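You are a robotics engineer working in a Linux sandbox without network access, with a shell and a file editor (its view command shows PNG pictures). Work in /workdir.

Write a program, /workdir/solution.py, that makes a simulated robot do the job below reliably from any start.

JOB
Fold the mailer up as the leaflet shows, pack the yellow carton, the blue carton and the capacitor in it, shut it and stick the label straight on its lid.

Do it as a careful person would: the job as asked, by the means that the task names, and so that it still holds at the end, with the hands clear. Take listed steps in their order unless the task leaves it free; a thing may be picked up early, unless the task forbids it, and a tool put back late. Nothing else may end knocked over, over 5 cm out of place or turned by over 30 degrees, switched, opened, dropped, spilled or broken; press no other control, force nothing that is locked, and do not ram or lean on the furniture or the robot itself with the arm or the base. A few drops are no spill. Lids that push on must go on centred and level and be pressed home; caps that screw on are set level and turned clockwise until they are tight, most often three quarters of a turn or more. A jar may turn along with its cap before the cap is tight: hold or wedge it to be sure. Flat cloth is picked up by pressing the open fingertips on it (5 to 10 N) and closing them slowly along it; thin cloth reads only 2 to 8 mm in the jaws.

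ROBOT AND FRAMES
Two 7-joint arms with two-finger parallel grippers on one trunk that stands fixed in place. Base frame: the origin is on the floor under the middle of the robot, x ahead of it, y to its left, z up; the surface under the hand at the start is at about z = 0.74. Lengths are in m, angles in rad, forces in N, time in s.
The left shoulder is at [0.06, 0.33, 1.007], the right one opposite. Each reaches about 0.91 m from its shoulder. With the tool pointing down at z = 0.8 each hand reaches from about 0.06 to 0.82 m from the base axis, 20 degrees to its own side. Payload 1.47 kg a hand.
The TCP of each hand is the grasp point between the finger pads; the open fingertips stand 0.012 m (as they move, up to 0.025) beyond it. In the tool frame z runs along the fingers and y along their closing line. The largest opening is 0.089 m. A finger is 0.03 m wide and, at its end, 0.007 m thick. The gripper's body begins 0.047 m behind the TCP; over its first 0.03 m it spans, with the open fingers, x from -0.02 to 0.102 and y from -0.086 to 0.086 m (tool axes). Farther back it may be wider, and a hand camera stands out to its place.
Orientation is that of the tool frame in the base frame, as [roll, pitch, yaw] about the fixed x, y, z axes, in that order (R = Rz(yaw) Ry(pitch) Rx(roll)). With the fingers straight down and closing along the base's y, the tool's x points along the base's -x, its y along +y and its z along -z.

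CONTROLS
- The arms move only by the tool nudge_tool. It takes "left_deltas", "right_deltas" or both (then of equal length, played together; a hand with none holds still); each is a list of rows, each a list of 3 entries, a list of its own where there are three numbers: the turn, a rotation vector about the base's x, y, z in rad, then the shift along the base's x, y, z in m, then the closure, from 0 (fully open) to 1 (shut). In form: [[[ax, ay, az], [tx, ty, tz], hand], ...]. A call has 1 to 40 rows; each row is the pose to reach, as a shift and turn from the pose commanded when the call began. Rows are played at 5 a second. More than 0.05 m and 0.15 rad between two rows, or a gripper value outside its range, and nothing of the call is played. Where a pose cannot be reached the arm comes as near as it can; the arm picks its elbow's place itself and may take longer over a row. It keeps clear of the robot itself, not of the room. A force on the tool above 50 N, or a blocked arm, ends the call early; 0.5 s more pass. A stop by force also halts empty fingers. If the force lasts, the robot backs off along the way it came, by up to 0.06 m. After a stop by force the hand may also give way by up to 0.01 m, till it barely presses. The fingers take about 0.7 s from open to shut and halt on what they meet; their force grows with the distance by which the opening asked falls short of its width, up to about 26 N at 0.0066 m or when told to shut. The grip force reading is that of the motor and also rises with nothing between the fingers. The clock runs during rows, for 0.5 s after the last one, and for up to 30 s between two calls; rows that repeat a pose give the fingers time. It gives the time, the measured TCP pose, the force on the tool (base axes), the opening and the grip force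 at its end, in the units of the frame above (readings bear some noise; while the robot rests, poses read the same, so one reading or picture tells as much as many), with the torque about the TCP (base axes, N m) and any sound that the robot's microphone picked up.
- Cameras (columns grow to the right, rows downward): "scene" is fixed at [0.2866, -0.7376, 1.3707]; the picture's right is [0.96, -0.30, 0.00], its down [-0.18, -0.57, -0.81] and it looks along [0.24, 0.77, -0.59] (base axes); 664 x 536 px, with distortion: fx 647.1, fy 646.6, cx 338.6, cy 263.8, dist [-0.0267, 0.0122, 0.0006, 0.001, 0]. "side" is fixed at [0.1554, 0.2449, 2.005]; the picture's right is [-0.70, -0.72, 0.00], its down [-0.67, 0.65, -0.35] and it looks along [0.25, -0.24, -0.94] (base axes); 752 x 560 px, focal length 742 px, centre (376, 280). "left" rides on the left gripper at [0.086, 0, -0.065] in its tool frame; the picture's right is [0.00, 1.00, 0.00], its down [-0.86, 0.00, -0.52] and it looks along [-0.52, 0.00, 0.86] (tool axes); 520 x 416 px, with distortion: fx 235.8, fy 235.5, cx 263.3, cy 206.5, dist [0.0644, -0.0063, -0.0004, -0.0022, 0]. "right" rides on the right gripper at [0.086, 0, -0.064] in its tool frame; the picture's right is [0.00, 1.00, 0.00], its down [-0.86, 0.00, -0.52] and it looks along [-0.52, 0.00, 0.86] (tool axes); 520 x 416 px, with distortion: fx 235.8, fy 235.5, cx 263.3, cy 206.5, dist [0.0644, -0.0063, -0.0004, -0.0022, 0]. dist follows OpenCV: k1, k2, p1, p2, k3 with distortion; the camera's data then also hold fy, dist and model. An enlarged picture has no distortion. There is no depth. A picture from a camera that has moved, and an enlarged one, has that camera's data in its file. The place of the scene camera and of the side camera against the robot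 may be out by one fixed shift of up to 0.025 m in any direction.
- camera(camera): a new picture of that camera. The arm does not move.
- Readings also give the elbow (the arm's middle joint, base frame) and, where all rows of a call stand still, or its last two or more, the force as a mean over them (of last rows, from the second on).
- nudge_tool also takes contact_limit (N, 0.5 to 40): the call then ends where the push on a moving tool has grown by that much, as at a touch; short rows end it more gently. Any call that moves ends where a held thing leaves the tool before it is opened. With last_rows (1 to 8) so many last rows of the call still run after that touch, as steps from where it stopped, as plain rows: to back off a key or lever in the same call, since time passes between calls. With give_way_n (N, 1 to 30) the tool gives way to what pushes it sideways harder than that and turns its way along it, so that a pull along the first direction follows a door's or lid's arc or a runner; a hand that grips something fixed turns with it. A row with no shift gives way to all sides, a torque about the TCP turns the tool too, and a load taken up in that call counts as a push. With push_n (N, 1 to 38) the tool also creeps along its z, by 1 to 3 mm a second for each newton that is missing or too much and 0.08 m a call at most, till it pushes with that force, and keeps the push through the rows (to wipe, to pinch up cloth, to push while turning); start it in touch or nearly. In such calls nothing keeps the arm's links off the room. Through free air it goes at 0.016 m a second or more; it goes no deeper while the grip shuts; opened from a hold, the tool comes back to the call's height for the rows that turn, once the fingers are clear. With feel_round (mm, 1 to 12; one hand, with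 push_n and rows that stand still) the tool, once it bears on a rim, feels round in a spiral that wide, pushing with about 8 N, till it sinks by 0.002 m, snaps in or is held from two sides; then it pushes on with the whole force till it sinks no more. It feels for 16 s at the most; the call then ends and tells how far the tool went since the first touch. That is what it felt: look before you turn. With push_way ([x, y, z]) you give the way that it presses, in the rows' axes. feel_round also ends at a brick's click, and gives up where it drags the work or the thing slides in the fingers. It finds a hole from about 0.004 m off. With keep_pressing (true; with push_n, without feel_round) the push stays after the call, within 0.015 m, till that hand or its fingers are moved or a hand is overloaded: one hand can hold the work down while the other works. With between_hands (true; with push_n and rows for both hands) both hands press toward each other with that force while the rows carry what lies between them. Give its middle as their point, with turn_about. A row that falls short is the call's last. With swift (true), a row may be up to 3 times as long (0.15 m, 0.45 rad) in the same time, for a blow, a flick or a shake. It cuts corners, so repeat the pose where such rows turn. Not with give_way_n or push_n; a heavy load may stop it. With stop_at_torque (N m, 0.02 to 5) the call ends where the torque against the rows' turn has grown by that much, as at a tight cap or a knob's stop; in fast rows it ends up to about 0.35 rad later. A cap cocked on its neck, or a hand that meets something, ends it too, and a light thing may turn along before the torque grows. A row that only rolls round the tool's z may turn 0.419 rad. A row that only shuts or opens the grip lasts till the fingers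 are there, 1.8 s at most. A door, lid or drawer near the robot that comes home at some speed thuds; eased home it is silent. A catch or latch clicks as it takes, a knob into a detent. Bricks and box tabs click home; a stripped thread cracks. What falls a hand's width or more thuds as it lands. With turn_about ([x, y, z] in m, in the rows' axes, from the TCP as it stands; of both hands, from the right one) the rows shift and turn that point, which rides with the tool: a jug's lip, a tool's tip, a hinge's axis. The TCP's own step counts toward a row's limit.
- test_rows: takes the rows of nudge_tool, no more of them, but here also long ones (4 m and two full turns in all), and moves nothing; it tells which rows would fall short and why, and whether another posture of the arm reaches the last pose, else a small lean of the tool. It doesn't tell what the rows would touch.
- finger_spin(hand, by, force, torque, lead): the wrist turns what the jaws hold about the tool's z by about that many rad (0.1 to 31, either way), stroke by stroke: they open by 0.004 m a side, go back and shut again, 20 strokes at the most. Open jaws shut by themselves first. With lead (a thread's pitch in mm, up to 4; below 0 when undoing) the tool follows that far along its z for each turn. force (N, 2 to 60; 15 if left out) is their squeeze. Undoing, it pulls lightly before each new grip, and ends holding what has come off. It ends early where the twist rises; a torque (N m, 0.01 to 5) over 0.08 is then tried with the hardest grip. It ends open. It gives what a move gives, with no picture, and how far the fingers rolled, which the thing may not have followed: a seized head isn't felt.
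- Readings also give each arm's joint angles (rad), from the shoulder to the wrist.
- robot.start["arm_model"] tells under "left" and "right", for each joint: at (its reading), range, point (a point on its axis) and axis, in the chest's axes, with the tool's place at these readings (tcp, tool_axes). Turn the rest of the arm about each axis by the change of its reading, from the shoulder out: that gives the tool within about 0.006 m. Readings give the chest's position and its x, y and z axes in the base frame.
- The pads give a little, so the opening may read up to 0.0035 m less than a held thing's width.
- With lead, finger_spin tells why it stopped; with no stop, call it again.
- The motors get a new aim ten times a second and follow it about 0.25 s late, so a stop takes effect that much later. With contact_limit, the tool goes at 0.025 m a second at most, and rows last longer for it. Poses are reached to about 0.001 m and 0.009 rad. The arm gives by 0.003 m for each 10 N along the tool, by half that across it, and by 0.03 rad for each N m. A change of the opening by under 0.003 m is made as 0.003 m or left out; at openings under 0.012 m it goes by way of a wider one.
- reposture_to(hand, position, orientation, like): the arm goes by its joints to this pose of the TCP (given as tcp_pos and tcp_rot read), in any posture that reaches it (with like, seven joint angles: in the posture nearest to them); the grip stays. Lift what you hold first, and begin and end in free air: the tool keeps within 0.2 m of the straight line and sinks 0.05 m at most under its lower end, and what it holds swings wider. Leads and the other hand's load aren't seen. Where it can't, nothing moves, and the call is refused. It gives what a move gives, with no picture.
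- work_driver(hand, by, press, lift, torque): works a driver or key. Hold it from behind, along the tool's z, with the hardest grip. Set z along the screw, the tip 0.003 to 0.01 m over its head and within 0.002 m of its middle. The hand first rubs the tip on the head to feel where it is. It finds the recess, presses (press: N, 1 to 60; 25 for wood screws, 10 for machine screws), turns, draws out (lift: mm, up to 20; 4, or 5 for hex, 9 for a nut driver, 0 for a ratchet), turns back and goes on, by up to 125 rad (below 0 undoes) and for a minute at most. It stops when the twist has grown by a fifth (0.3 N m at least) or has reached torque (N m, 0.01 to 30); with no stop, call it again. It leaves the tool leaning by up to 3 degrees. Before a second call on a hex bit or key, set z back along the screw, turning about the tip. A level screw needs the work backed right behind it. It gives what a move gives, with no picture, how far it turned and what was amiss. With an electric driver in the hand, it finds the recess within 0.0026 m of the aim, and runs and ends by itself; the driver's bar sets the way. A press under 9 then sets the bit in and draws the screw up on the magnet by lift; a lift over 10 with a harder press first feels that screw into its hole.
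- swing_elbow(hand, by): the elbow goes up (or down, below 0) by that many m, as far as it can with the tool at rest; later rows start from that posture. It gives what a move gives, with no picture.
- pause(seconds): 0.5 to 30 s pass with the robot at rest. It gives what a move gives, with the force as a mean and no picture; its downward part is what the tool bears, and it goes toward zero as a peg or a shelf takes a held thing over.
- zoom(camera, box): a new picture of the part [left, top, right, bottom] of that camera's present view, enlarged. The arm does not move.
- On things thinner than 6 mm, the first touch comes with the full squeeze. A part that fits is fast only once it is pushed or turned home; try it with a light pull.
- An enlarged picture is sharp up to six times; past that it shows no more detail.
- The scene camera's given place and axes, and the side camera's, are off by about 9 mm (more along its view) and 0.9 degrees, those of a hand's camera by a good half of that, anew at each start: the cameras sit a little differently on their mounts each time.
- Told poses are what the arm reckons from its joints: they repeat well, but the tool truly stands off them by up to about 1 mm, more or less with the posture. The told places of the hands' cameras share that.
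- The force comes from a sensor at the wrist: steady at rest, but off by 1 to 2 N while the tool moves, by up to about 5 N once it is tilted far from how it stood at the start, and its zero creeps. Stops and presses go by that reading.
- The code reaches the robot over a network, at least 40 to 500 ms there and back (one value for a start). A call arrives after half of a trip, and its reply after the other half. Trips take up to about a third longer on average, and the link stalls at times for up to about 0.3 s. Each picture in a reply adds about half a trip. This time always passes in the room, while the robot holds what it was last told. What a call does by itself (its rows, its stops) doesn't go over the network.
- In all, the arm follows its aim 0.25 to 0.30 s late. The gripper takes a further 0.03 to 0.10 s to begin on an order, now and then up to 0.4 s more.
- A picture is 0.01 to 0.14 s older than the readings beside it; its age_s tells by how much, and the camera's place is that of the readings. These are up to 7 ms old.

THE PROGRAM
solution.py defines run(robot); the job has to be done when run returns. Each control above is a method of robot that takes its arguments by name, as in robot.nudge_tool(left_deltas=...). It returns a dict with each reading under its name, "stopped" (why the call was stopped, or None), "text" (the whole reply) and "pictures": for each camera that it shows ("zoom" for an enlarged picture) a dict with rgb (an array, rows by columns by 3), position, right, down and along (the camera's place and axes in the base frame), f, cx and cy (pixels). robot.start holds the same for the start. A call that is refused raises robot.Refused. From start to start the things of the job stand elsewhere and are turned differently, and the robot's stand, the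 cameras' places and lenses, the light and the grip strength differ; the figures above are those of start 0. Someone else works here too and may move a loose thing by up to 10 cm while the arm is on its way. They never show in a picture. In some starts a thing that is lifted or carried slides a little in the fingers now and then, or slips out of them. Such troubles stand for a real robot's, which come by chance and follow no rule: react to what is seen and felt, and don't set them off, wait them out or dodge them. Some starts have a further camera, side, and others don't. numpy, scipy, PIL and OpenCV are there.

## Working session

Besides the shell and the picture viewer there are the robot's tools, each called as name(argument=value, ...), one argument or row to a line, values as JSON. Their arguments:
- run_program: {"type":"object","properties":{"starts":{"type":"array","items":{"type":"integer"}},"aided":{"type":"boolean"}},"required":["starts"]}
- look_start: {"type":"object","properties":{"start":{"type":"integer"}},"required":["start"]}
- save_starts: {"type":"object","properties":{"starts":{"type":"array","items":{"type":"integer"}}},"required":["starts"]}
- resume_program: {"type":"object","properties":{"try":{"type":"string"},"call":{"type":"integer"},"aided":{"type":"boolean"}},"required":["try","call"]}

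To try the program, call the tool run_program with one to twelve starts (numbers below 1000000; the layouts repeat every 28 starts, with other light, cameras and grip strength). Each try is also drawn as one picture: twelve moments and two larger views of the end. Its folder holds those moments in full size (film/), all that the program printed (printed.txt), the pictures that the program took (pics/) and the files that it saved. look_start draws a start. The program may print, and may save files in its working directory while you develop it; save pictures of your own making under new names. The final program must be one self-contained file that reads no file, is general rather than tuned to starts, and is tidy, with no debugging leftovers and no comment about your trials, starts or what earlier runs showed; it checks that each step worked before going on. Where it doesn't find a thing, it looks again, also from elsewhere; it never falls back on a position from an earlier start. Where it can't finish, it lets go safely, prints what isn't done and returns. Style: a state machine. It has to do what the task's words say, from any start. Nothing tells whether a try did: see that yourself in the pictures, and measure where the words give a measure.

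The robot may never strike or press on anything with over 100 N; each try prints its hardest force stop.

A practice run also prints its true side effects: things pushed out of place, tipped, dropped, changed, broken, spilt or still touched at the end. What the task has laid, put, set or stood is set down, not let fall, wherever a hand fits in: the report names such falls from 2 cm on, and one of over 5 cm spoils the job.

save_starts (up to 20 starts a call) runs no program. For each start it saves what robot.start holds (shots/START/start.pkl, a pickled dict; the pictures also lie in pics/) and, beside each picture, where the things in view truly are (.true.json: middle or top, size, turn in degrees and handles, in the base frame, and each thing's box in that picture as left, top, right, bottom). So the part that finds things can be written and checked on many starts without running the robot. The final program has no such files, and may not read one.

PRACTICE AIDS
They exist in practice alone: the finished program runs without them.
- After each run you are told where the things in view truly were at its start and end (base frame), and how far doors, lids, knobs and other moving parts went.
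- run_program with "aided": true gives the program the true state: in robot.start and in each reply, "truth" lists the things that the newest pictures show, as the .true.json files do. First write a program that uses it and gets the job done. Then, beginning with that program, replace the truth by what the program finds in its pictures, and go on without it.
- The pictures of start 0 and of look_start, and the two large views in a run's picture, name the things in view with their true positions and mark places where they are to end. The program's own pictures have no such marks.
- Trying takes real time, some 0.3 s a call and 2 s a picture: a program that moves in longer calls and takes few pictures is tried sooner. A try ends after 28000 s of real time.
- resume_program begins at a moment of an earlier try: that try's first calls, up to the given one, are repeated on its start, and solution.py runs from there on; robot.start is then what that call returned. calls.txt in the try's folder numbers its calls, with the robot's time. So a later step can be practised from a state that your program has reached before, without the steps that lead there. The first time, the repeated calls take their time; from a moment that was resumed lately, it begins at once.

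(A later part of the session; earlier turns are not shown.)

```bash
            self.arms.move({hand: [path[-1].moved(UP * 4), path[-1].moved(UP * 25), path[-1].moved(UP * 150)] for hand, path in stroke.items()})
            self.mailer = Mailer(Frame(*route[len(stroke['left']) - 1]))
            self.look(slack=12)
        raise Setback('the blank does not come to the place of work')

    # ------------------------------------------------------------ folding
    def start_creases(self):
        """Lift the front edge by friction while the back wall is pinned, then get under the raised walls."""
        arms, box = self.arms, self.mailer
        self.release()
        self.hold = 'right', 'back'
        self.pin('right', pin_pose(box, 'right', 30, 85, (20, 0)), 26)
        self.travel({'left': [edge_pose(box, 0, -8, 100), edge_pose(box, 0, -8, 8)]})
        idle, overlap = arms.force('left'), 5.4

        def push():
            return (idle - arms.force('left')) @ box.frame.axes[:, 1]

        arms.move({'left': [edge_pose(box, 0, -6, -0.3), edge_pose(box, 0, overlap, -0.3)]}, step=4, dwell=2)
        if abs(push() - 8) > 1.5:
            overlap += np.clip((8 - push()) / 1.4, -3, 6)
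            arms.move({'left': edge_pose(box, 0, overlap, -0.3)}, step=4, dwell=2)
        check(push() > 4.5, 'the finger does not meet the front edge')

        def lifted(angle):
            return edge_pose(box, angle, overlap * (1 - 0.6 * sin(angle) ** 2))

        arms.move({'left': [edge_pose(box, 0, overlap, z) for z in (1.5, 3, 5, 8, 8)] + [lifted(a) for a in range(10, 46, 5)]}, dwell=2)
        check(push() > 2, 'the front edge has slipped off the finger')
        arms.move({'left': [lifted(37), lifted(29), lifted(22), edge_pose(box, 22, -14),
                            ramp_pose(box, 25, 35), ramp_pose(box, 12, 25), ramp_pose(box, 12)]})
        arms.ease('right')
        pose = pin_pose(box, 'right', 50, -5, (20, -8))
        arms.move({'right': [arms.aim['right'].moved(UP * 35), pose.moved(UP * 40), pose.moved(UP * 1.5)]})
        arms.bear('right', 26)
        arms.move({'left': [ramp_pose(box, a) for a in (20, 30, 40, 50, 60, 70, 55, 40)]
                   + [ramp_pose(box, 40, 30), ramp_pose(box, 40, 30).moved(UP * 80)]})
        angles = self.look({'back': 15, 'front': 32})
        check(angles['back'] > 10 and angles['front'] > 20, 'the walls have not stayed up')
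        box = self.mailer
        self.travel({'left': way_behind_lid(box, 'left', max(angles['back'] - 8, 6))})
        arms.move({'left': [lid_pose(box, 'left', a, min(a / 3, 10)) for a in range(15, 96, 10)] + [lid_pose(box, 'left', 85, 8),
                            lid_pose(box, 'left', 70, 4), lid_pose(box, 'left', 55)] + way_behind_lid(box, 'left', 35)[::-1]})
        self.mailer = box.folded({'back': 42})

    def fold_back(self):
        """Card springs back by nearly half, so each fold is taken far over and held there."""
        arms = self.arms
        self.hold_side_panel()
        start = self.look({'back': self.mailer.angles['back']}, facing=True)['back']
        check(start > 14, 'the back wall lies too low to get under', redo='crease')
        box, top = self.mailer, 156 + 4 * (start > 60)
        self.travel({'left': way_behind_lid(box, 'left', max(start - 12, 6))})
        over = [lid_pose(box, 'left', a, np.clip((a - start) / 5, 0, 10)) for a in np.linspace(start - 5, 132, 11)]
        slide = [back_pose(box, 134, height) for height in (150, 125, 100, 75, 48)]
        arms.move({'left': over + slide + [back_pose(box, a, 48) for a in (140, 146, 151, top)]})
        arms.wait(8)
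        arms.move({'left': [back_pose(box, 145, 48)] + slide[::-1] + over[-1:]
                   + [lid_pose(box, 'left', a, (a - 90) / 8) for a in range(125, 80, -10)] + way_behind_lid(box, 'left', 72)[::-1]})
        check(77 < self.look({'back': 86})['back'] < 105, 'the back wall does not stand upright')

    def fold_front(self):
        arms = self.arms
        self.hold_side_panel()
        box, start = self.mailer, self.mailer.angles['front']
        entry = front_pose(box, max(start - 12, 10)).moved(self.along(0, -25, 5))
        self.travel({'left': [entry.moved(UP * 90), entry]})
        arms.move({'left': [front_pose(box, a) for a in np.linspace(start, 146 + 5 * (start > 60), 12)]})
        arms.wait(6)
        arms.move({'left': [front_pose(box, a) for a in range(135, 60, -10)] + [front_pose(box, 65).moved(self.along(0, -10, 100))]})
        self.rest('left')
        self.release()
        check(75 < self.look({'front': 82})['front'] < 105, 'the front wall does not stand upright')

    def swing_flap(self, hand, pose_at, start, top, way_in):
        """Push a flap round from `start` to `top`, hold it there and let it come back."""
        entry = pose_at(start - 27)
        self.travel({hand: [entry.moved(self.along(*shift)) for shift in way_in] + [entry]})
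        idle = self.arms.force(hand)
        self.arms.move({hand: [pose_at(a) for a in np.linspace(start, top, 11)]})
        self.arms.wait(5)
        resisted = np.linalg.norm(self.arms.force(hand) - idle)
        self.arms.move({hand: [pose_at(a) for a in np.linspace(top - 15, 60, 6)]
                        + [pose_at(60).moved(self.along(SIDES[hand] * u, v, z)) for u, v, z in ((40, 0, 15), (60, -25, 100))]})
        return resisted

    def fold_ears(self, side):
        s = SIDES[side]
        self.hold_front_wall(OTHER[side])
        self.look({'front': 87}, facing=True)
        for end in ('back', 'front'):
            self.swing_flap(side, lambda a: ear_pose(self.mailer, side, end, a), 0, 148, ((s * 35, 0, 110), (s * 35, 0, 30)))
            self.mailer = self.mailer.folded({f'{side} {end} ear': 83})
        angles = self.look({f'{side} {end} ear': 83 for end in ('back', 'front')})
        check(min(angles[f'{side} {end} ear'] for end in ('back', 'front')) > 55, 'an ear has not stayed in')

    def roll_side(self, side):
        """Tip the mailer to get under the side, fold it up and over, and press the tab into its slot."""
        arms, s, other = self.arms, SIDES[side], OTHER[side]
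        if self.hold != (other, 45):
            self.hold_front_wall(other)
            self.look({'front': 87}, facing=True)
        box = self.mailer
        way_in = way_behind_lid(box, side, 68)
        self.travel({side: way_in + [lid_pose(box, side, a) for a in (80, 90, 99, 90, 75)] + way_in[:0:-1]})
        arms.ease(other)
        level = arms.aim[other]
        tipped = level.turned(self.along(0, -s * 8, 0), box.frame.world((-s * HALF_U, 0, 0)))
        beside = box.frame.pose((s * 240, 0, 10), FACING[side], (s * 30, -6))
        arms.move({other: [level, tipped], side: [beside.moved(UP * 100), beside]})
        arms.move({side: beside.moved(self.along(-s * 38, 0, 0))})
        arms.move({other: level}, step=5)
        arms.bear(other, 12)
        arms.move({side: [side_pose(box, side, a, 10, 30, np.interp(a, [35, 65], [52, 44])) for a in range(13, 86, 12)]
                   + [side_pose(box, side, 90, curl, np.interp(curl, [20, 75], [30, 0])) for curl in (20, 35, 50, 65, 75)]})
        arms.move({side: roll_pose(box, side, -15, 102)}, dwell=2)
        arms.move({side: [roll_pose(box, side, *step) for step in ((0, 102), (12, 100), (22, 92), (35, 89), (50, 88.5))]}, step=10)
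        arms.move({side: [straddle_pose(box, side, 58, 89, 22), straddle_pose(box, side, 60, 89, 11)]}, step=5)
        heard = ''
        for z in (11, 8, 5):
            arms.move({side: straddle_pose(box, side, 82.6, 82.6, z)}, step=3, dwell=3)
            heard += arms.reply['text']
        arms.move({side: straddle_pose(box, side, 70, 95, 8)}, dwell=2)
        arms.move({side: [arms.aim[side].moved(UP * 65), arms.aim[side].moved(self.along(s * 40, -30, 160))]})
        self.rest(side)
        self.release()
        self.mailer = box.folded({'front': 88, 'back': 88, f'{side} front ear': 90, f'{side} back ear': 90})
        locked = {f'{side} outer': 90, f'{side} top': 82, f'{side} inner': 98}
        angles = self.look(locked)
        check('click' in heard or all(abs(angles[name] - locked[name]) < 15 for name in locked), 'the side wall has not locked')
        self.mailer = self.mailer.folded(locked)

    def fold_wing(self, side):
        s = SIDES[side]
        self.hold_front_wall(OTHER[side], 39, 30)
        self.look(facing=True)
        self.swing_flap(side, lambda a: wing_pose(self.mailer, side, a), 0, 157, ((s * 50, 0, 70), (s * 50, 0, 0)))
        check(78 < self.look({side + ' wing': 92})[side + ' wing'] < 115, 'the wing has not stayed in')

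    def fold_tuck(self):
        arms = self.arms
        if self.hold != ('right', 39):
            self.hold_front_wall('right', 39, 30)
            self.look()
        box = self.mailer
        lid, tuck = box.angles['back'] + box.angles['lid'] - 89, box.angles['tuck']
        pose = tuck_pose(box, lid, tuck, 50)
        self.travel({'left': [pose.moved(UP * 75 + self.along(-140, 0, 0)), pose.moved(-60 * pose.axes[:, 2]), pose]})
        arms.move({'left': pose.but(gap=0)})
        check(1.2 < arms.gap('left') < 6, 'the fingers are not on the tuck flap')
        arms.move({'left': [tuck_pose(box, -a / 9, a, 0) for a in np.linspace(tuck + 10, 90, 9)]})
        arms.wait(4)
        arms.move({'left': [tuck_pose(box, 0, a, 0) for a in (75, 62, 50)]})
        pose = tuck_pose(box, 0, 50, 40)
        arms.move({'left': pose})
        arms.move({'left': [pose.moved(-50 * pose.axes[:, 2]), pose.moved(-50 * pose.axes[:, 2] + UP * 30)]})
        self.rest('left')
        self.release()
        check(self.look({'tuck': 46})['tuck'] > 28, 'the tuck flap has not stayed bent')

    def shut_lid(self):
        """Pinch the tuck flap toward the lid, so that it passes inside the front wall as the lid comes down."""
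        arms = self.arms
        self.release()
        self.hold = 'right', 'rim'
        self.pin('right', rim_pose(self.mailer, 'right'), 12)
        self.look()
        box = self.mailer
        entry = vee_pose(box, 0, 35, 40, FULL_GAP)
        self.travel({'left': [entry.moved(UP * 55 + self.along(-140, 0, 0)), entry.moved(UP * 55), entry]})
        arms.move({'left': [vee_pose(box, lid, tuck, 40, FULL_GAP) for lid, tuck in ((2, 45), (4, 58), (5, 70), (6, 82), (6, 95), (6, 110))]})
        arms.move({'left': [vee_pose(box, 8, 120, 38, 70), vee_pose(box, 10, 128, 36)]}, dwell=2)
        arms.move({'left': [vee_pose(box, *step) for step in ((20, 128, 33), (30, 127, 31), (40, 126, 30), (50, 124, 29),
                                                              (58, 120, 28), (65, 116, 27), (70, 112, 25))]})
        arms.move({'left': [shutting_pose(box, 72, 72, 45), shutting_pose(box, 74, 74)]}, step=12, dwell=2)
        arms.ease('right')
        arms.move({'right': arms.aim['right'].moved(self.along(20, -30, 20))})
        self.release()
        arms.move({'left': [shutting_pose(box, lid, 80) for lid in (80, 86, 93, 98)]}, step=12, dwell=4)
        arms.move({'left': arms.aim['left'].moved(UP * 120)})
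        self.mailer = box.folded({'back': 90, 'left wing': 92, 'right wing': 92})
        angles = self.look({'lid': 91, 'tuck': 88})
        check(angles['lid'] > 85, 'the lid has not stayed shut')

    # ------------------------------------------------------------ the label
    def stick_label(self):
        arms, pitch = self.arms, 22
        self.look_at_label()
        feeder = self.label.frame

        def take(v, z, gap):
            return label_pose(feeder, pitch, v, z, gap)

        self.travel({'right': [feeder.pose((0, -60, 150), 0, gap=24), take(-70, 40, 24), take(-50, 6, 24)]})
        arms.move({'right': take(-22, 0, 24)}, step=15)
        arms.move({'right': [take(-22, 1, 12), take(-22, 3, 0)]}, dwell=3)
        arms.move({'right': [take(-21, 10, 0), take(-19, 25, 0), take(-30, 60, 0)]}, carrying=True, step=4)
        goal = Frame(*self.mailer.frame.world((20, 0, 0))[:2], self.mailer.frame.yaw, TABLE_Z + 62)

        def lay(v, z, gap=0):
            return label_pose(goal, pitch, v, z, gap)

        arms.move({'right': lay(-22, 73)}, carrying=True, step=24)
        arms.move({'right': lay(-22, 9)}, carrying=True, step=6)
        press = [goal.pose((0, v, 1), OUTWARD['left']) for v in (20, 0, -25)]
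        self.pin('left', press[0], 8)
        arms.move({'right': lay(-22, 13, 10)}, dwell=3)
        arms.move({'right': lay(-50, 14, 10)}, step=3)
        arms.move({'right': [lay(-70, 28, 10), lay(-110, 90, 10)]}, step=15)
        self.rest('right')
        for pose in press[1:]:
            arms.ease('left')
            arms.move({'left': [arms.aim['left'].moved(UP * 15), pose.moved(UP * 15), pose]})
            arms.bear('left', 8)
        self.back_out('left')
        self.travel({'left': [self.eyes.aimed('left', goal.origin, (0, 0), 230, OUTWARD['left'] + goal.yaw, FULL_GAP)]})
        label = Item(goal, self.label.size)
        self.label, fit = fit_item([self.eyes.shoot('left', label.solids(), 110)], 'label', label, 5)
        self.rest('left')


def run(robot):
    Job(robot).run()
E
python3 - <<'E'
import re
s=open('/workdir/dev/job.py').read()
s=re.sub(r".*if False else None\n","",s)
s=s.replace("        self.stale = True\n","")
open('/workdir/dev/job.py','w').write(s)
s=open('/workdir/dev/motion.py').read()
s=s.replace('''    """A step has not gone as it should."""
''','''    """A step has not gone as it should. `redo` names an earlier state to go back to."""

    def __init__(self, reason, redo=None):
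        super().__init__(reason)
        self.redo = redo


def check(condition, complaint, redo=None):
    if not condition:
        raise Setback(complaint, redo)
''')
open('/workdir/dev/motion.py','w').write(s)
s=open('/workdir/dev/model.py').read()
s=s.replace('''    def solids(self):
        return [self.frame.world(SLABS''','''    def springy(self):
        """The creases of the front, the back and their flaps, once these have left the table."""
        raised = []
        for name, (parent, *_) in PANELS.items():
            if parent in raised or name in ('front', 'back') and self.angles[name] > 8:
                raised.append(name)
        return raised

    def solids(self):
        return [self.frame.world(SLABS''')
open('/workdir/dev/model.py','w').write(s)
s=open('/workdir/dev/vision.py').read()
s=s.replace('''indexing='ij'), axis=-1)
''','''indexing='ij'), axis=-1)
IN_REACH = (np.abs(GRID - [520, 0]) < [370, 620]).all(2)
''',1)
open('/workdir/dev/vision.py','w').write(s)
E
cat > dev/harness.py <<'E'


# ================================================================ development harness (not part of the final program)
import pickle, time, os, sys, traceback
from PIL import Image
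LOG = open('log.txt', 'w')
def fmt(x):
    if isinstance(x, np.ndarray): return '[' + ','.join('%.1f' % v for v in x.ravel()).replace('.0', '') + ']'
    return '%.2f' % x if isinstance(x, (float, np.floating)) else str(x)
def log(*a): print(*map(fmt, a), file=LOG, flush=True)
_print = print
def print(*a, **k):
    if k: return _print(*a, **k)
    log('!!', *a); _print(*[str(x)[:110] for x in a])
NAMES = {'front wall': 'front', 'back wall': 'back', 'tuck flap': 'tuck', 'outer wall': 'outer', 'wall top': 'top', 'inner wall': 'inner', 'lid wing': 'wing'}
def true_name(n):
    n = n[7:]
    for k, v in NAMES.items(): n = n.replace(k, v)
    return n
def short(n): return n.replace('left ', 'L').replace('right ', 'R').replace('front ear', 'fe').replace('back ear', 'be').replace('front', 'F').replace('back', 'B').replace('outer', 'out').replace('inner', 'in').replace('wing', 'w')
class Proxy:
    def __init__(s, robot): s._r = robot; s.calls = 0; s.T = {}; s.fresh = {}; s.time = 0; s.shots = []; s.take(robot.start)
    def take(s, z):
        s.time = z.get('time', s.time); s.fresh = {t['name']: t for t in z.get('truth', [])}; s.T.update(s.fresh)
    def __getattr__(s, k):
        f = getattr(s._r, k)
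        if k in ('start', 'Refused'): return f
        def g(**kw):
            s.calls += 1; z = f(**kw); s.take(z); return z
        return g
G = {}
def true_frame(n):
    t = G['r'].T.get(n)
    return t and Frame(1000 * t['centre'][0], 1000 * t['centre'][1], t['yaw'])
def true_angles(T): return {true_name(n): t['now'] for n, t in T.items() if 'now' in t}
def off(F, n, m=360):
    t = true_frame(n)
    return np.r_[t.local(F.origin)[:2], (F.yaw - t.yaw + m / 2) % m - m / 2] if t else ''
def dump(tag, obj):
    G['n'] = G.get('n', 0) + 1
    pickle.dump(obj, open('d%04d_%s.pkl' % (G['r'].calls, tag), 'wb'))
_shoot = Eyes.shoot
def shoot(self, hand, solids=None, margin=30.0):
    r = G['r']; zoom = r._r.zoom; got = {}
    v = _shoot(self, hand, solids, margin)
    return v
_init = View.__init__
def vinit(self, shot, hand, poses, error):
    self.raw = ({k: shot[k] for k in ('position', 'right', 'down', 'along', 'f', 'cx', 'cy')}, cv2.imencode('.jpg', shot['rgb'], [1, 97])[1], hand, {h: vars(p) for h, p in poses.items()})
    _init(self, shot, hand, poses, error)
View.__init__ = vinit
def raw(views): return [(*v.raw, v.error) for v in views]
_fm = fit_mailer
def fit_mailer(views, mailer, slack, creases=()):
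    t0 = time.process_time(); seen, fit = _fm(views, mailer, slack, creases); T = G['r'].T; A = true_angles(T)
    dump('mailer', dict(views=raw(views), frame=frame_values(mailer.frame), angles=mailer.angles, slack=slack, creases=creases, T=T))
    show = [n for n in creases if creases[n] > 5 or abs(seen.angles[n] - A.get(n, seen.angles[n])) > 5]
    log('  look', G['r'].calls, ''.join(v.hand[0] for v in views), 'sup', fit.support, 'err', off(seen.frame, 'mailer'), *['%s=%.0f/%.0f' % (short(n), seen.angles[n], A.get(n, np.nan)) for n in show], 'moved', np.r_[mailer.frame.local(seen.frame.origin)[:2], wrap(seen.frame.yaw - mailer.frame.yaw)])
    return seen, fit
_fi = fit_item
def fit_item(views, name, item, slack):
    seen, fit = _fi(views, name, item, slack)
    dump('item', dict(views=raw(views), name=name, frame=frame_values(item.frame) + [item.frame.origin[2]], size=item.size, slack=slack, T=G['r'].T))
    log('  item', G['r'].calls, name[:4], 'sup', fit.support, 'err', off(seen.frame, name, 90 if name[0] == 'b' else 180))
    return seen, fit
_cal = calibrate
def calibrate(views, mailer):
    b, E, fit = _cal(views, mailer); dump('survey', dict(views=raw(views), T=G['r'].T)); log('  cal sup', fit.support, 'err', off(b.frame, 'mailer'), *E.values())
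    return b, E, fit
_att = Arms.attempt
def attempt(self, paths, *a, **k):
    out = _att(self, paths, *a, **k); r = self.reply; job = G['job']
    F = job.mailer.frame if job.mailer else job.place
    notes = [l[:170] for l in r['text'].split('\n') if 'heard' in l or 'short by' in l]
    where = [f.name for f in traceback.extract_stack() if f.name not in ('attempt', 'move', 'run', 'enter', 'enter2', '<module>', 'travel', '<lambda>')][-1]
    line = [G['r'].calls, 't%.0f' % r['time'], where]
    for h in HANDS:
        if h in paths or h in self.bearing:
            line += [h[0], F.local(self.measured(h).about(self.aim[h].point).at), self.force(h) @ F.axes, 'g%.1f' % self.gap(h)]
    A = true_angles(G['r'].fresh); last = G.setdefault('A', {})
    ch = {n: v for n, v in A.items() if abs(v - last.get(n, 0)) >= 2}; last.update(ch)
    line += ['|'] + ['%s=%.0f' % (short(n), v) for n, v in ch.items()]
    if 'mailer' in G['r'].fresh:
        e = -off(F, 'mailer')
        if np.abs(e).max() > 1.5: line += ['M', e]
    bad = out[0] or any('short' in n for n in notes)
    log('  *' if bad else '  .', *line, (out[0] or '')[:120], *notes)
    return out
Arms.attempt = attempt
def pack_state(job):
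    P = lambda p: vars(p)
    FV = lambda f: [*frame_values(f), f.origin[2]]
    return dict(aim={h: P(p) for h, p in job.arms.aim.items()}, bearing=job.arms.bearing, reply={k: v for k, v in job.arms.reply.items() if k != 'pictures'},
                eyes=(job.eyes.errors, job.eyes.mounts), place=FV(job.place), mailer=job.mailer and (FV(job.mailer.frame), job.mailer.angles), table=job.table and vars(job.table),
                label=job.label and (FV(job.label.frame), job.label.size), items={n: (FV(i.frame), i.size) for n, i in job.items.items()}, hold=job.hold, calls=G['r'].calls, T=G['r'].T,
                extra={k: v for k, v in vars(job).items() if isinstance(v, (bool, int, float, str, set))})
def unpack_state(S, robot):
    job = Job.__new__(Job); job.robot = robot; vars(job).update(S['extra'])
    a = job.arms = Arms.__new__(Arms); a.robot = robot; a.reply = S['reply']; a.bearing = S['bearing']; a.aim = {h: Pose(**p) for h, p in S['aim'].items()}
    e = job.eyes = Eyes.__new__(Eyes); e.robot = robot; e.arms = a; e.errors, e.mounts = S['eyes']
    job.place = Frame(*S['place']); job.mailer = S['mailer'] and Mailer(Frame(*S['mailer'][0]), S['mailer'][1]); job.hold = S['hold']
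    job.table = None
    if S['table']: job.table = Table.__new__(Table); vars(job.table).update(S['table'])
    job.label = S['label'] and Item(Frame(*S['label'][0]), S['label'][1]); job.items = {n: Item(Frame(*f), z) for n, (f, z) in S['items'].items()}
    robot.calls = S['calls']; robot.T = {**S['T'], **robot.T}
    return job
class Halt(BaseException): pass
_enter = Job.enter
def enter2(self, state):
    pickle.dump(pack_state(self), open('state_%s_%d.pkl' % (state.replace(' ', '_'), G['r'].calls), 'wb'))
    log('==', state, 'call', G['r'].calls, 't%.0f' % G['r'].time, 'real%.0f' % (time.time() - G['t0']), *(['place', np.array(frame_values(self.place)), 'edge', self.table.edge] if state == 'align' else []))
    if state == STOP: raise Halt
    _enter(self, state)
Job.enter = enter2
_wd = Job.withdraw
def withdraw(self):
    G['fails'] = G.get('fails', 0) + 1
    if G['fails'] > MAXFAIL: raise Halt
    _wd(self)
Job.withdraw = withdraw
def run(robot):
    r = G['r'] = Proxy(robot); G['t0'] = time.time()
    job = G['job'] = unpack_state(pickle.loads(RESUME), r) if RESUME else Job(r)
    try: job.run(FIRST)
    except Halt: pass
    except Exception: log(traceback.format_exc()); _print(traceback.format_exc()[-500:])
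    log('== end call', r.calls, 't%.0f' % r.time, 'real%.0f' % (time.time() - G['t0']))
E
cat > dev/build.py <<'E'
#!/usr/bin/env python3
"""build.py [final] [stop=STATE] [fails=N] [resume=path/state_NAME_CALL.pkl] -> solution.py"""
import sys,os,base64,zlib
os.chdir('/workdir'); o=dict(a.split('=',1) if '=' in a else (a,1) for a in sys.argv[1:])
s=''.join(open('dev/%s.py'%f).read() for f in ('motion','model','vision','plan','folds','job'))
if 'final' not in o:
    first,blob='survey','None'
    if 'resume' in o:
        first=o.get('first') or ' '.join(os.path.basename(o['resume'])[:-4].split('_')[1:-1])
        blob='__import__("zlib").decompress(__import__("base64").b64decode(%r))'%base64.b64encode(zlib.compress(open(o['resume'],'rb').read())).decode()
    s+=open('dev/harness.py').read()+'\nSTOP=%r; MAXFAIL=%d; FIRST=%r\nRESUME=%s\n'%(o.get('stop'),int(o.get('fails',0)),first,blob)
    if 'patch' in o: s+=open(o['patch']).read()
open('solution.py','w').write(s); compile(s,'solution.py','exec'); print(len(s.split('\n')),'lines')
E
cat > dev/l.sh <<'E'
#!/bin/bash
# l.sh [-v] [run-prefix] : logs of the last run_program call (-v: with every move); FROM=regex, TO=regex limit the range
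cd /workdir; V='^  \. '; [ "$1" = -v ] && { V='^zzz'; shift; }
p=${1:-$(ls runs | tail -1 | cut -d_ -f1)}
for d in runs/$p*; do echo "### $d"; sed -n "/${FROM:-.}/,${TO:+/$TO/}${TO:-\$}p" $d/log.txt 2>/dev/null | grep -av "$V" | grep -av "${X:-^zzz}" | cut -c1-${W:-230} | tail -n ${N:-200}; done; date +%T
E
sed -i 's#\${TO:+/\$TO/}\${TO:-\\\$}p#$E p#; s#^p=#E=\\$; [ -n "$TO" ] \&\& E="/$TO/"; p=#' dev/l.sh; cat dev/l.sh; chmod +x dev/*.sh dev/build.py; dev/build.py stop=back
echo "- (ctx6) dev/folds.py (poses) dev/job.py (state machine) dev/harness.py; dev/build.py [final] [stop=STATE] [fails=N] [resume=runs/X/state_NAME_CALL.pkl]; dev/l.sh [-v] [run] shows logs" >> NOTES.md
```

```text
#!/bin/bash
# l.sh [-v] [run-prefix] : logs of the last run_program call (-v: with every move); FROM=regex, TO=regex limit the range
cd /workdir; V='^  \. '; [ "$1" = -v ] && { V='^zzz'; shift; }
E=\$; [ -n "$TO" ] && E="/$TO/"; p=${1:-$(ls runs | tail -1 | cut -d_ -f1)}
for d in runs/$p*; do echo "### $d"; sed -n "/${FROM:-.}/,$E p" $d/log.txt 2>/dev/null | grep -av "$V" | grep -av "${X:-^zzz}" | cut -c1-${W:-230} | tail -n ${N:-200}; done; date +%T
1689 lines
```

run_program(
  starts=[0],
  aided=true,
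)

```text
start 0: the program ran to its end; ended at 45 s after 28 calls; force stops 0; side effects: none; picture: runs/051_start0/film.png
truly, at the start (base frame, m): mailer middle [0.451, -0.114, 0.741], turned -101.0 degrees; yellow carton middle [0.436, 0.207, 0.749], turned 130.0 degrees; mailer inside top [0.455, -0.114, 0.743], turned -101.0 degrees; blue carton middle [0.682, 0.219, 0.748], turned -104.0 degrees; capacitor middle [0.576, 0.058, 0.749], turned -76.0 degrees; label middle [0.56, -0.348, 0.816], turned -121.0 degrees; mailer left inner wall middle [0.485, 0.063, 0.741], turned to -0.0 degrees (shut 90.0, open 0.0); mailer left wall top middle [0.479, 0.032, 0.741], turned to -0.0 degrees (shut 90.0, open 0.0); mailer left front ear middle [0.393, 0.005, 0.741], turned to -0.0 degrees (shut 90.0, open 0.0); mailer left outer wall middle [0.473, 0.0, 0.741], turned to -0.0 degrees (shut 90.0, open 0.0); mailer right outer wall middle [0.429, -0.227, 0.741], turned to -0.0 degrees (shut 90.0, open 0.0); mailer right wall top middle [0.423, -0.259, 0.741], turned to -0.0 degrees (shut 90.0, open 0.0); mailer right front ear middle [0.353, -0.201, 0.741], turned to -0.0 degrees (shut 90.0, open 0.0); mailer right inner wall middle [0.416, -0.291, 0.741], turned to -0.0 degrees (shut 90.0, open 0.0); mailer right back ear middle [0.509, -0.232, 0.741], turned to 0.0 degrees (shut 90.0, open 0.0); mailer left back ear middle [0.549, -0.026, 0.741], turned to 0.0 degrees (shut 90.0, open 0.0)
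truly, at the end (base frame, m): mailer middle [0.451, -0.114, 0.741], turned -101.0 degrees; yellow carton middle [0.381, 0.219, 0.749], turned 130.0 degrees; mailer inside top [0.455, -0.114, 0.743], turned -101.0 degrees; blue carton middle [0.682, 0.219, 0.748], turned -104.0 degrees; capacitor middle [0.576, 0.058, 0.749], turned -76.0 degrees; label middle [0.56, -0.348, 0.816], turned -121.0 degrees; mailer left back ear middle [0.549, -0.026, 0.741], turned to 0.0 degrees (shut 90.0, open 0.0); mailer left inner wall middle [0.485, 0.063, 0.741], turned to -0.0 degrees (shut 90.0, open 0.0); mailer left wall top middle [0.479, 0.032, 0.741], turned to -0.0 degrees (shut 90.0, open 0.0); mailer left outer wall middle [0.473, 0.0, 0.741], turned to -0.0 degrees (shut 90.0, open 0.0); mailer left lid wing middle [0.627, -0.05, 0.741], turned to 0.0 degrees (shut 90.0, open 0.0); mailer back wall middle [0.531, -0.129, 0.741], turned to -0.0 degrees (shut 90.0, open 0.0); mailer left front ear middle [0.393, 0.005, 0.741], turned to -0.0 degrees (shut 90.0, open 0.0); mailer lid middle [0.608, -0.144, 0.741], turned to -0.0 degrees (shut 90.0, open 0.0); mailer tuck flap middle [0.683, -0.159, 0.741], turned to -0.0 degrees (shut 90.0, open 0.0); mailer front wall middle [0.372, -0.098, 0.741], turned to 0.0 degrees (shut 90.0, open 0.0)
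truly, parts that move: mailer left inner wall turns from 90 (shut) to 0 (open) degrees: -0 at the start, -0 to -0 on the way, -0 at the end; mailer left wall top turns from 90 (shut) to 0 (open) degrees: -0 at the start, -0 to -0 on the way, -0 at the end; mailer left front ear turns from 90 (shut) to 0 (open) degrees: -0 at the start, -0 to -0 on the way, -0 at the end; mailer left outer wall turns from 90 (shut) to 0 (open) degrees: -0 at the start, -0 to -0 on the way, -0 at the end; mailer right outer wall turns from 90 (shut) to 0 (open) degrees: -0 at the start, -0 to -0 on the way, -0 at the end; mailer right wall top turns from 90 (shut) to 0 (open) degrees: -0 at the start, -0 to -0 on the way, -0 at the end; mailer right front ear turns from 90 (shut) to 0 (open) degrees: -0 at the start, -0 to -0 on the way, -0 at the end; mailer right inner wall turns from 90 (shut) to 0 (open) degrees: -0 at the start, -0 to -0 on the way, -0 at the end
align: the capacitor is not between the fingers
```

```bash
cd /workdir; dev/l.sh -v
```

```text
### runs/051_start0
== survey call 2 t0 real2
  . 5 t4 overview l [-199.4,-130,349.6] [-0.2,0,0] g0.0 r [200.4,-130.7,350.3] [0.2,-0.2,0.1] g0.0 | M [115.5,3.1,-11] 
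  . 8 t7 overview l [-199.7,89.5,328.9] [-0,-0.1,-0.2] g0.0 r [200.2,90,329.6] [0.3,-0.3,-0.3] g0.0 | M [115.5,3.1,-11] 
  . 11 t14 survey l [-132.6,-49.9,286.8] [0.4,0.2,-0.2] g0.0 r [160.7,12.1,287.8] [-0.1,-0,0] g0.0 | M [6.8,-3.8,1] 
  cal sup 0.96 err [-0.1,-1.3,-0.1] [-3.3,-3.9,-0.7,0.1,-0.1,0.2] [-2.3,-2.4,-12.6,0.1,-0.1,0.3]
  item 13 yell sup 0.00 err [1.1,1.2,0.8]
  item 13 blue sup 0.00 err [0.3,-0.6,-2.2]
  item 13 capa sup 0.33 err [0.2,-1.6,-0.4]
  . 14 t18 look_at_label r [176.6,106.4,184.3] [-0,-0.5,-0.1] g88.8 | 
  item 15 labe sup 1.00 err [1.1,-0.2,-0.4]
== align call 15 t18 real28 place [464,-20,-94] edge 332.00
  . 16 t24 fetch l [-311.3,-76.7,87.2] [0.2,-0.1,-0.1] g52.0 | 
  item 17 yell sup 0.93 err [0.6,1.1,0.1]
  . 18 t26 fetch l [-311.4,-76,6.9] [-0.2,-0.1,0.1] g52.0 | 
  . 19 t28 fetch l [-311.6,-75.3,7.8] [-0.1,0.1,0.2] g36.0 | 
  . 20 t30 put_down l [-314.1,-132.4,20.5] [-0.4,-0.3,-0.2] g36.0 | 
  . 21 t31 put_down l [-313.9,-132.3,8.2] [0.1,-0.3,-0.2] g36.0 | 
  . 22 t32 put_down l [-313.8,-132.4,8] [-0.1,-0.4,0.5] g44.0 | 
  . 23 t34 put_down l [-313.8,-132.8,40.2] [-0.4,-0.1,0] g44.0 | 
  . 24 t36 set_aside l [-313.6,-132.4,239.8] [-0.2,-0.2,0.2] g44.0 | 
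  * 25 t41 fetch r [-180.4,83.7,247.1] [0.1,-0.3,-0.7] g62.8 |  right hand out of reach, approached as far as the arm can: row 21 (row 21: the arm is stretched; short by 0.013 m and 0.0 rad)
  item 26 capa sup 0.57 err [-0.7,-1.9,0.1]
  . 27 t44 fetch r [-180.7,82.5,167.5] [0.4,-0.3,0.1] g62.8 | 
  . 28 t45 fetch r [-180.6,83.1,167.1] [0.8,-0.1,-0.1] g39.6 | 
!! align: the capacitor is not between the fingers
== end call 28 t45 real53
13:40:51
```

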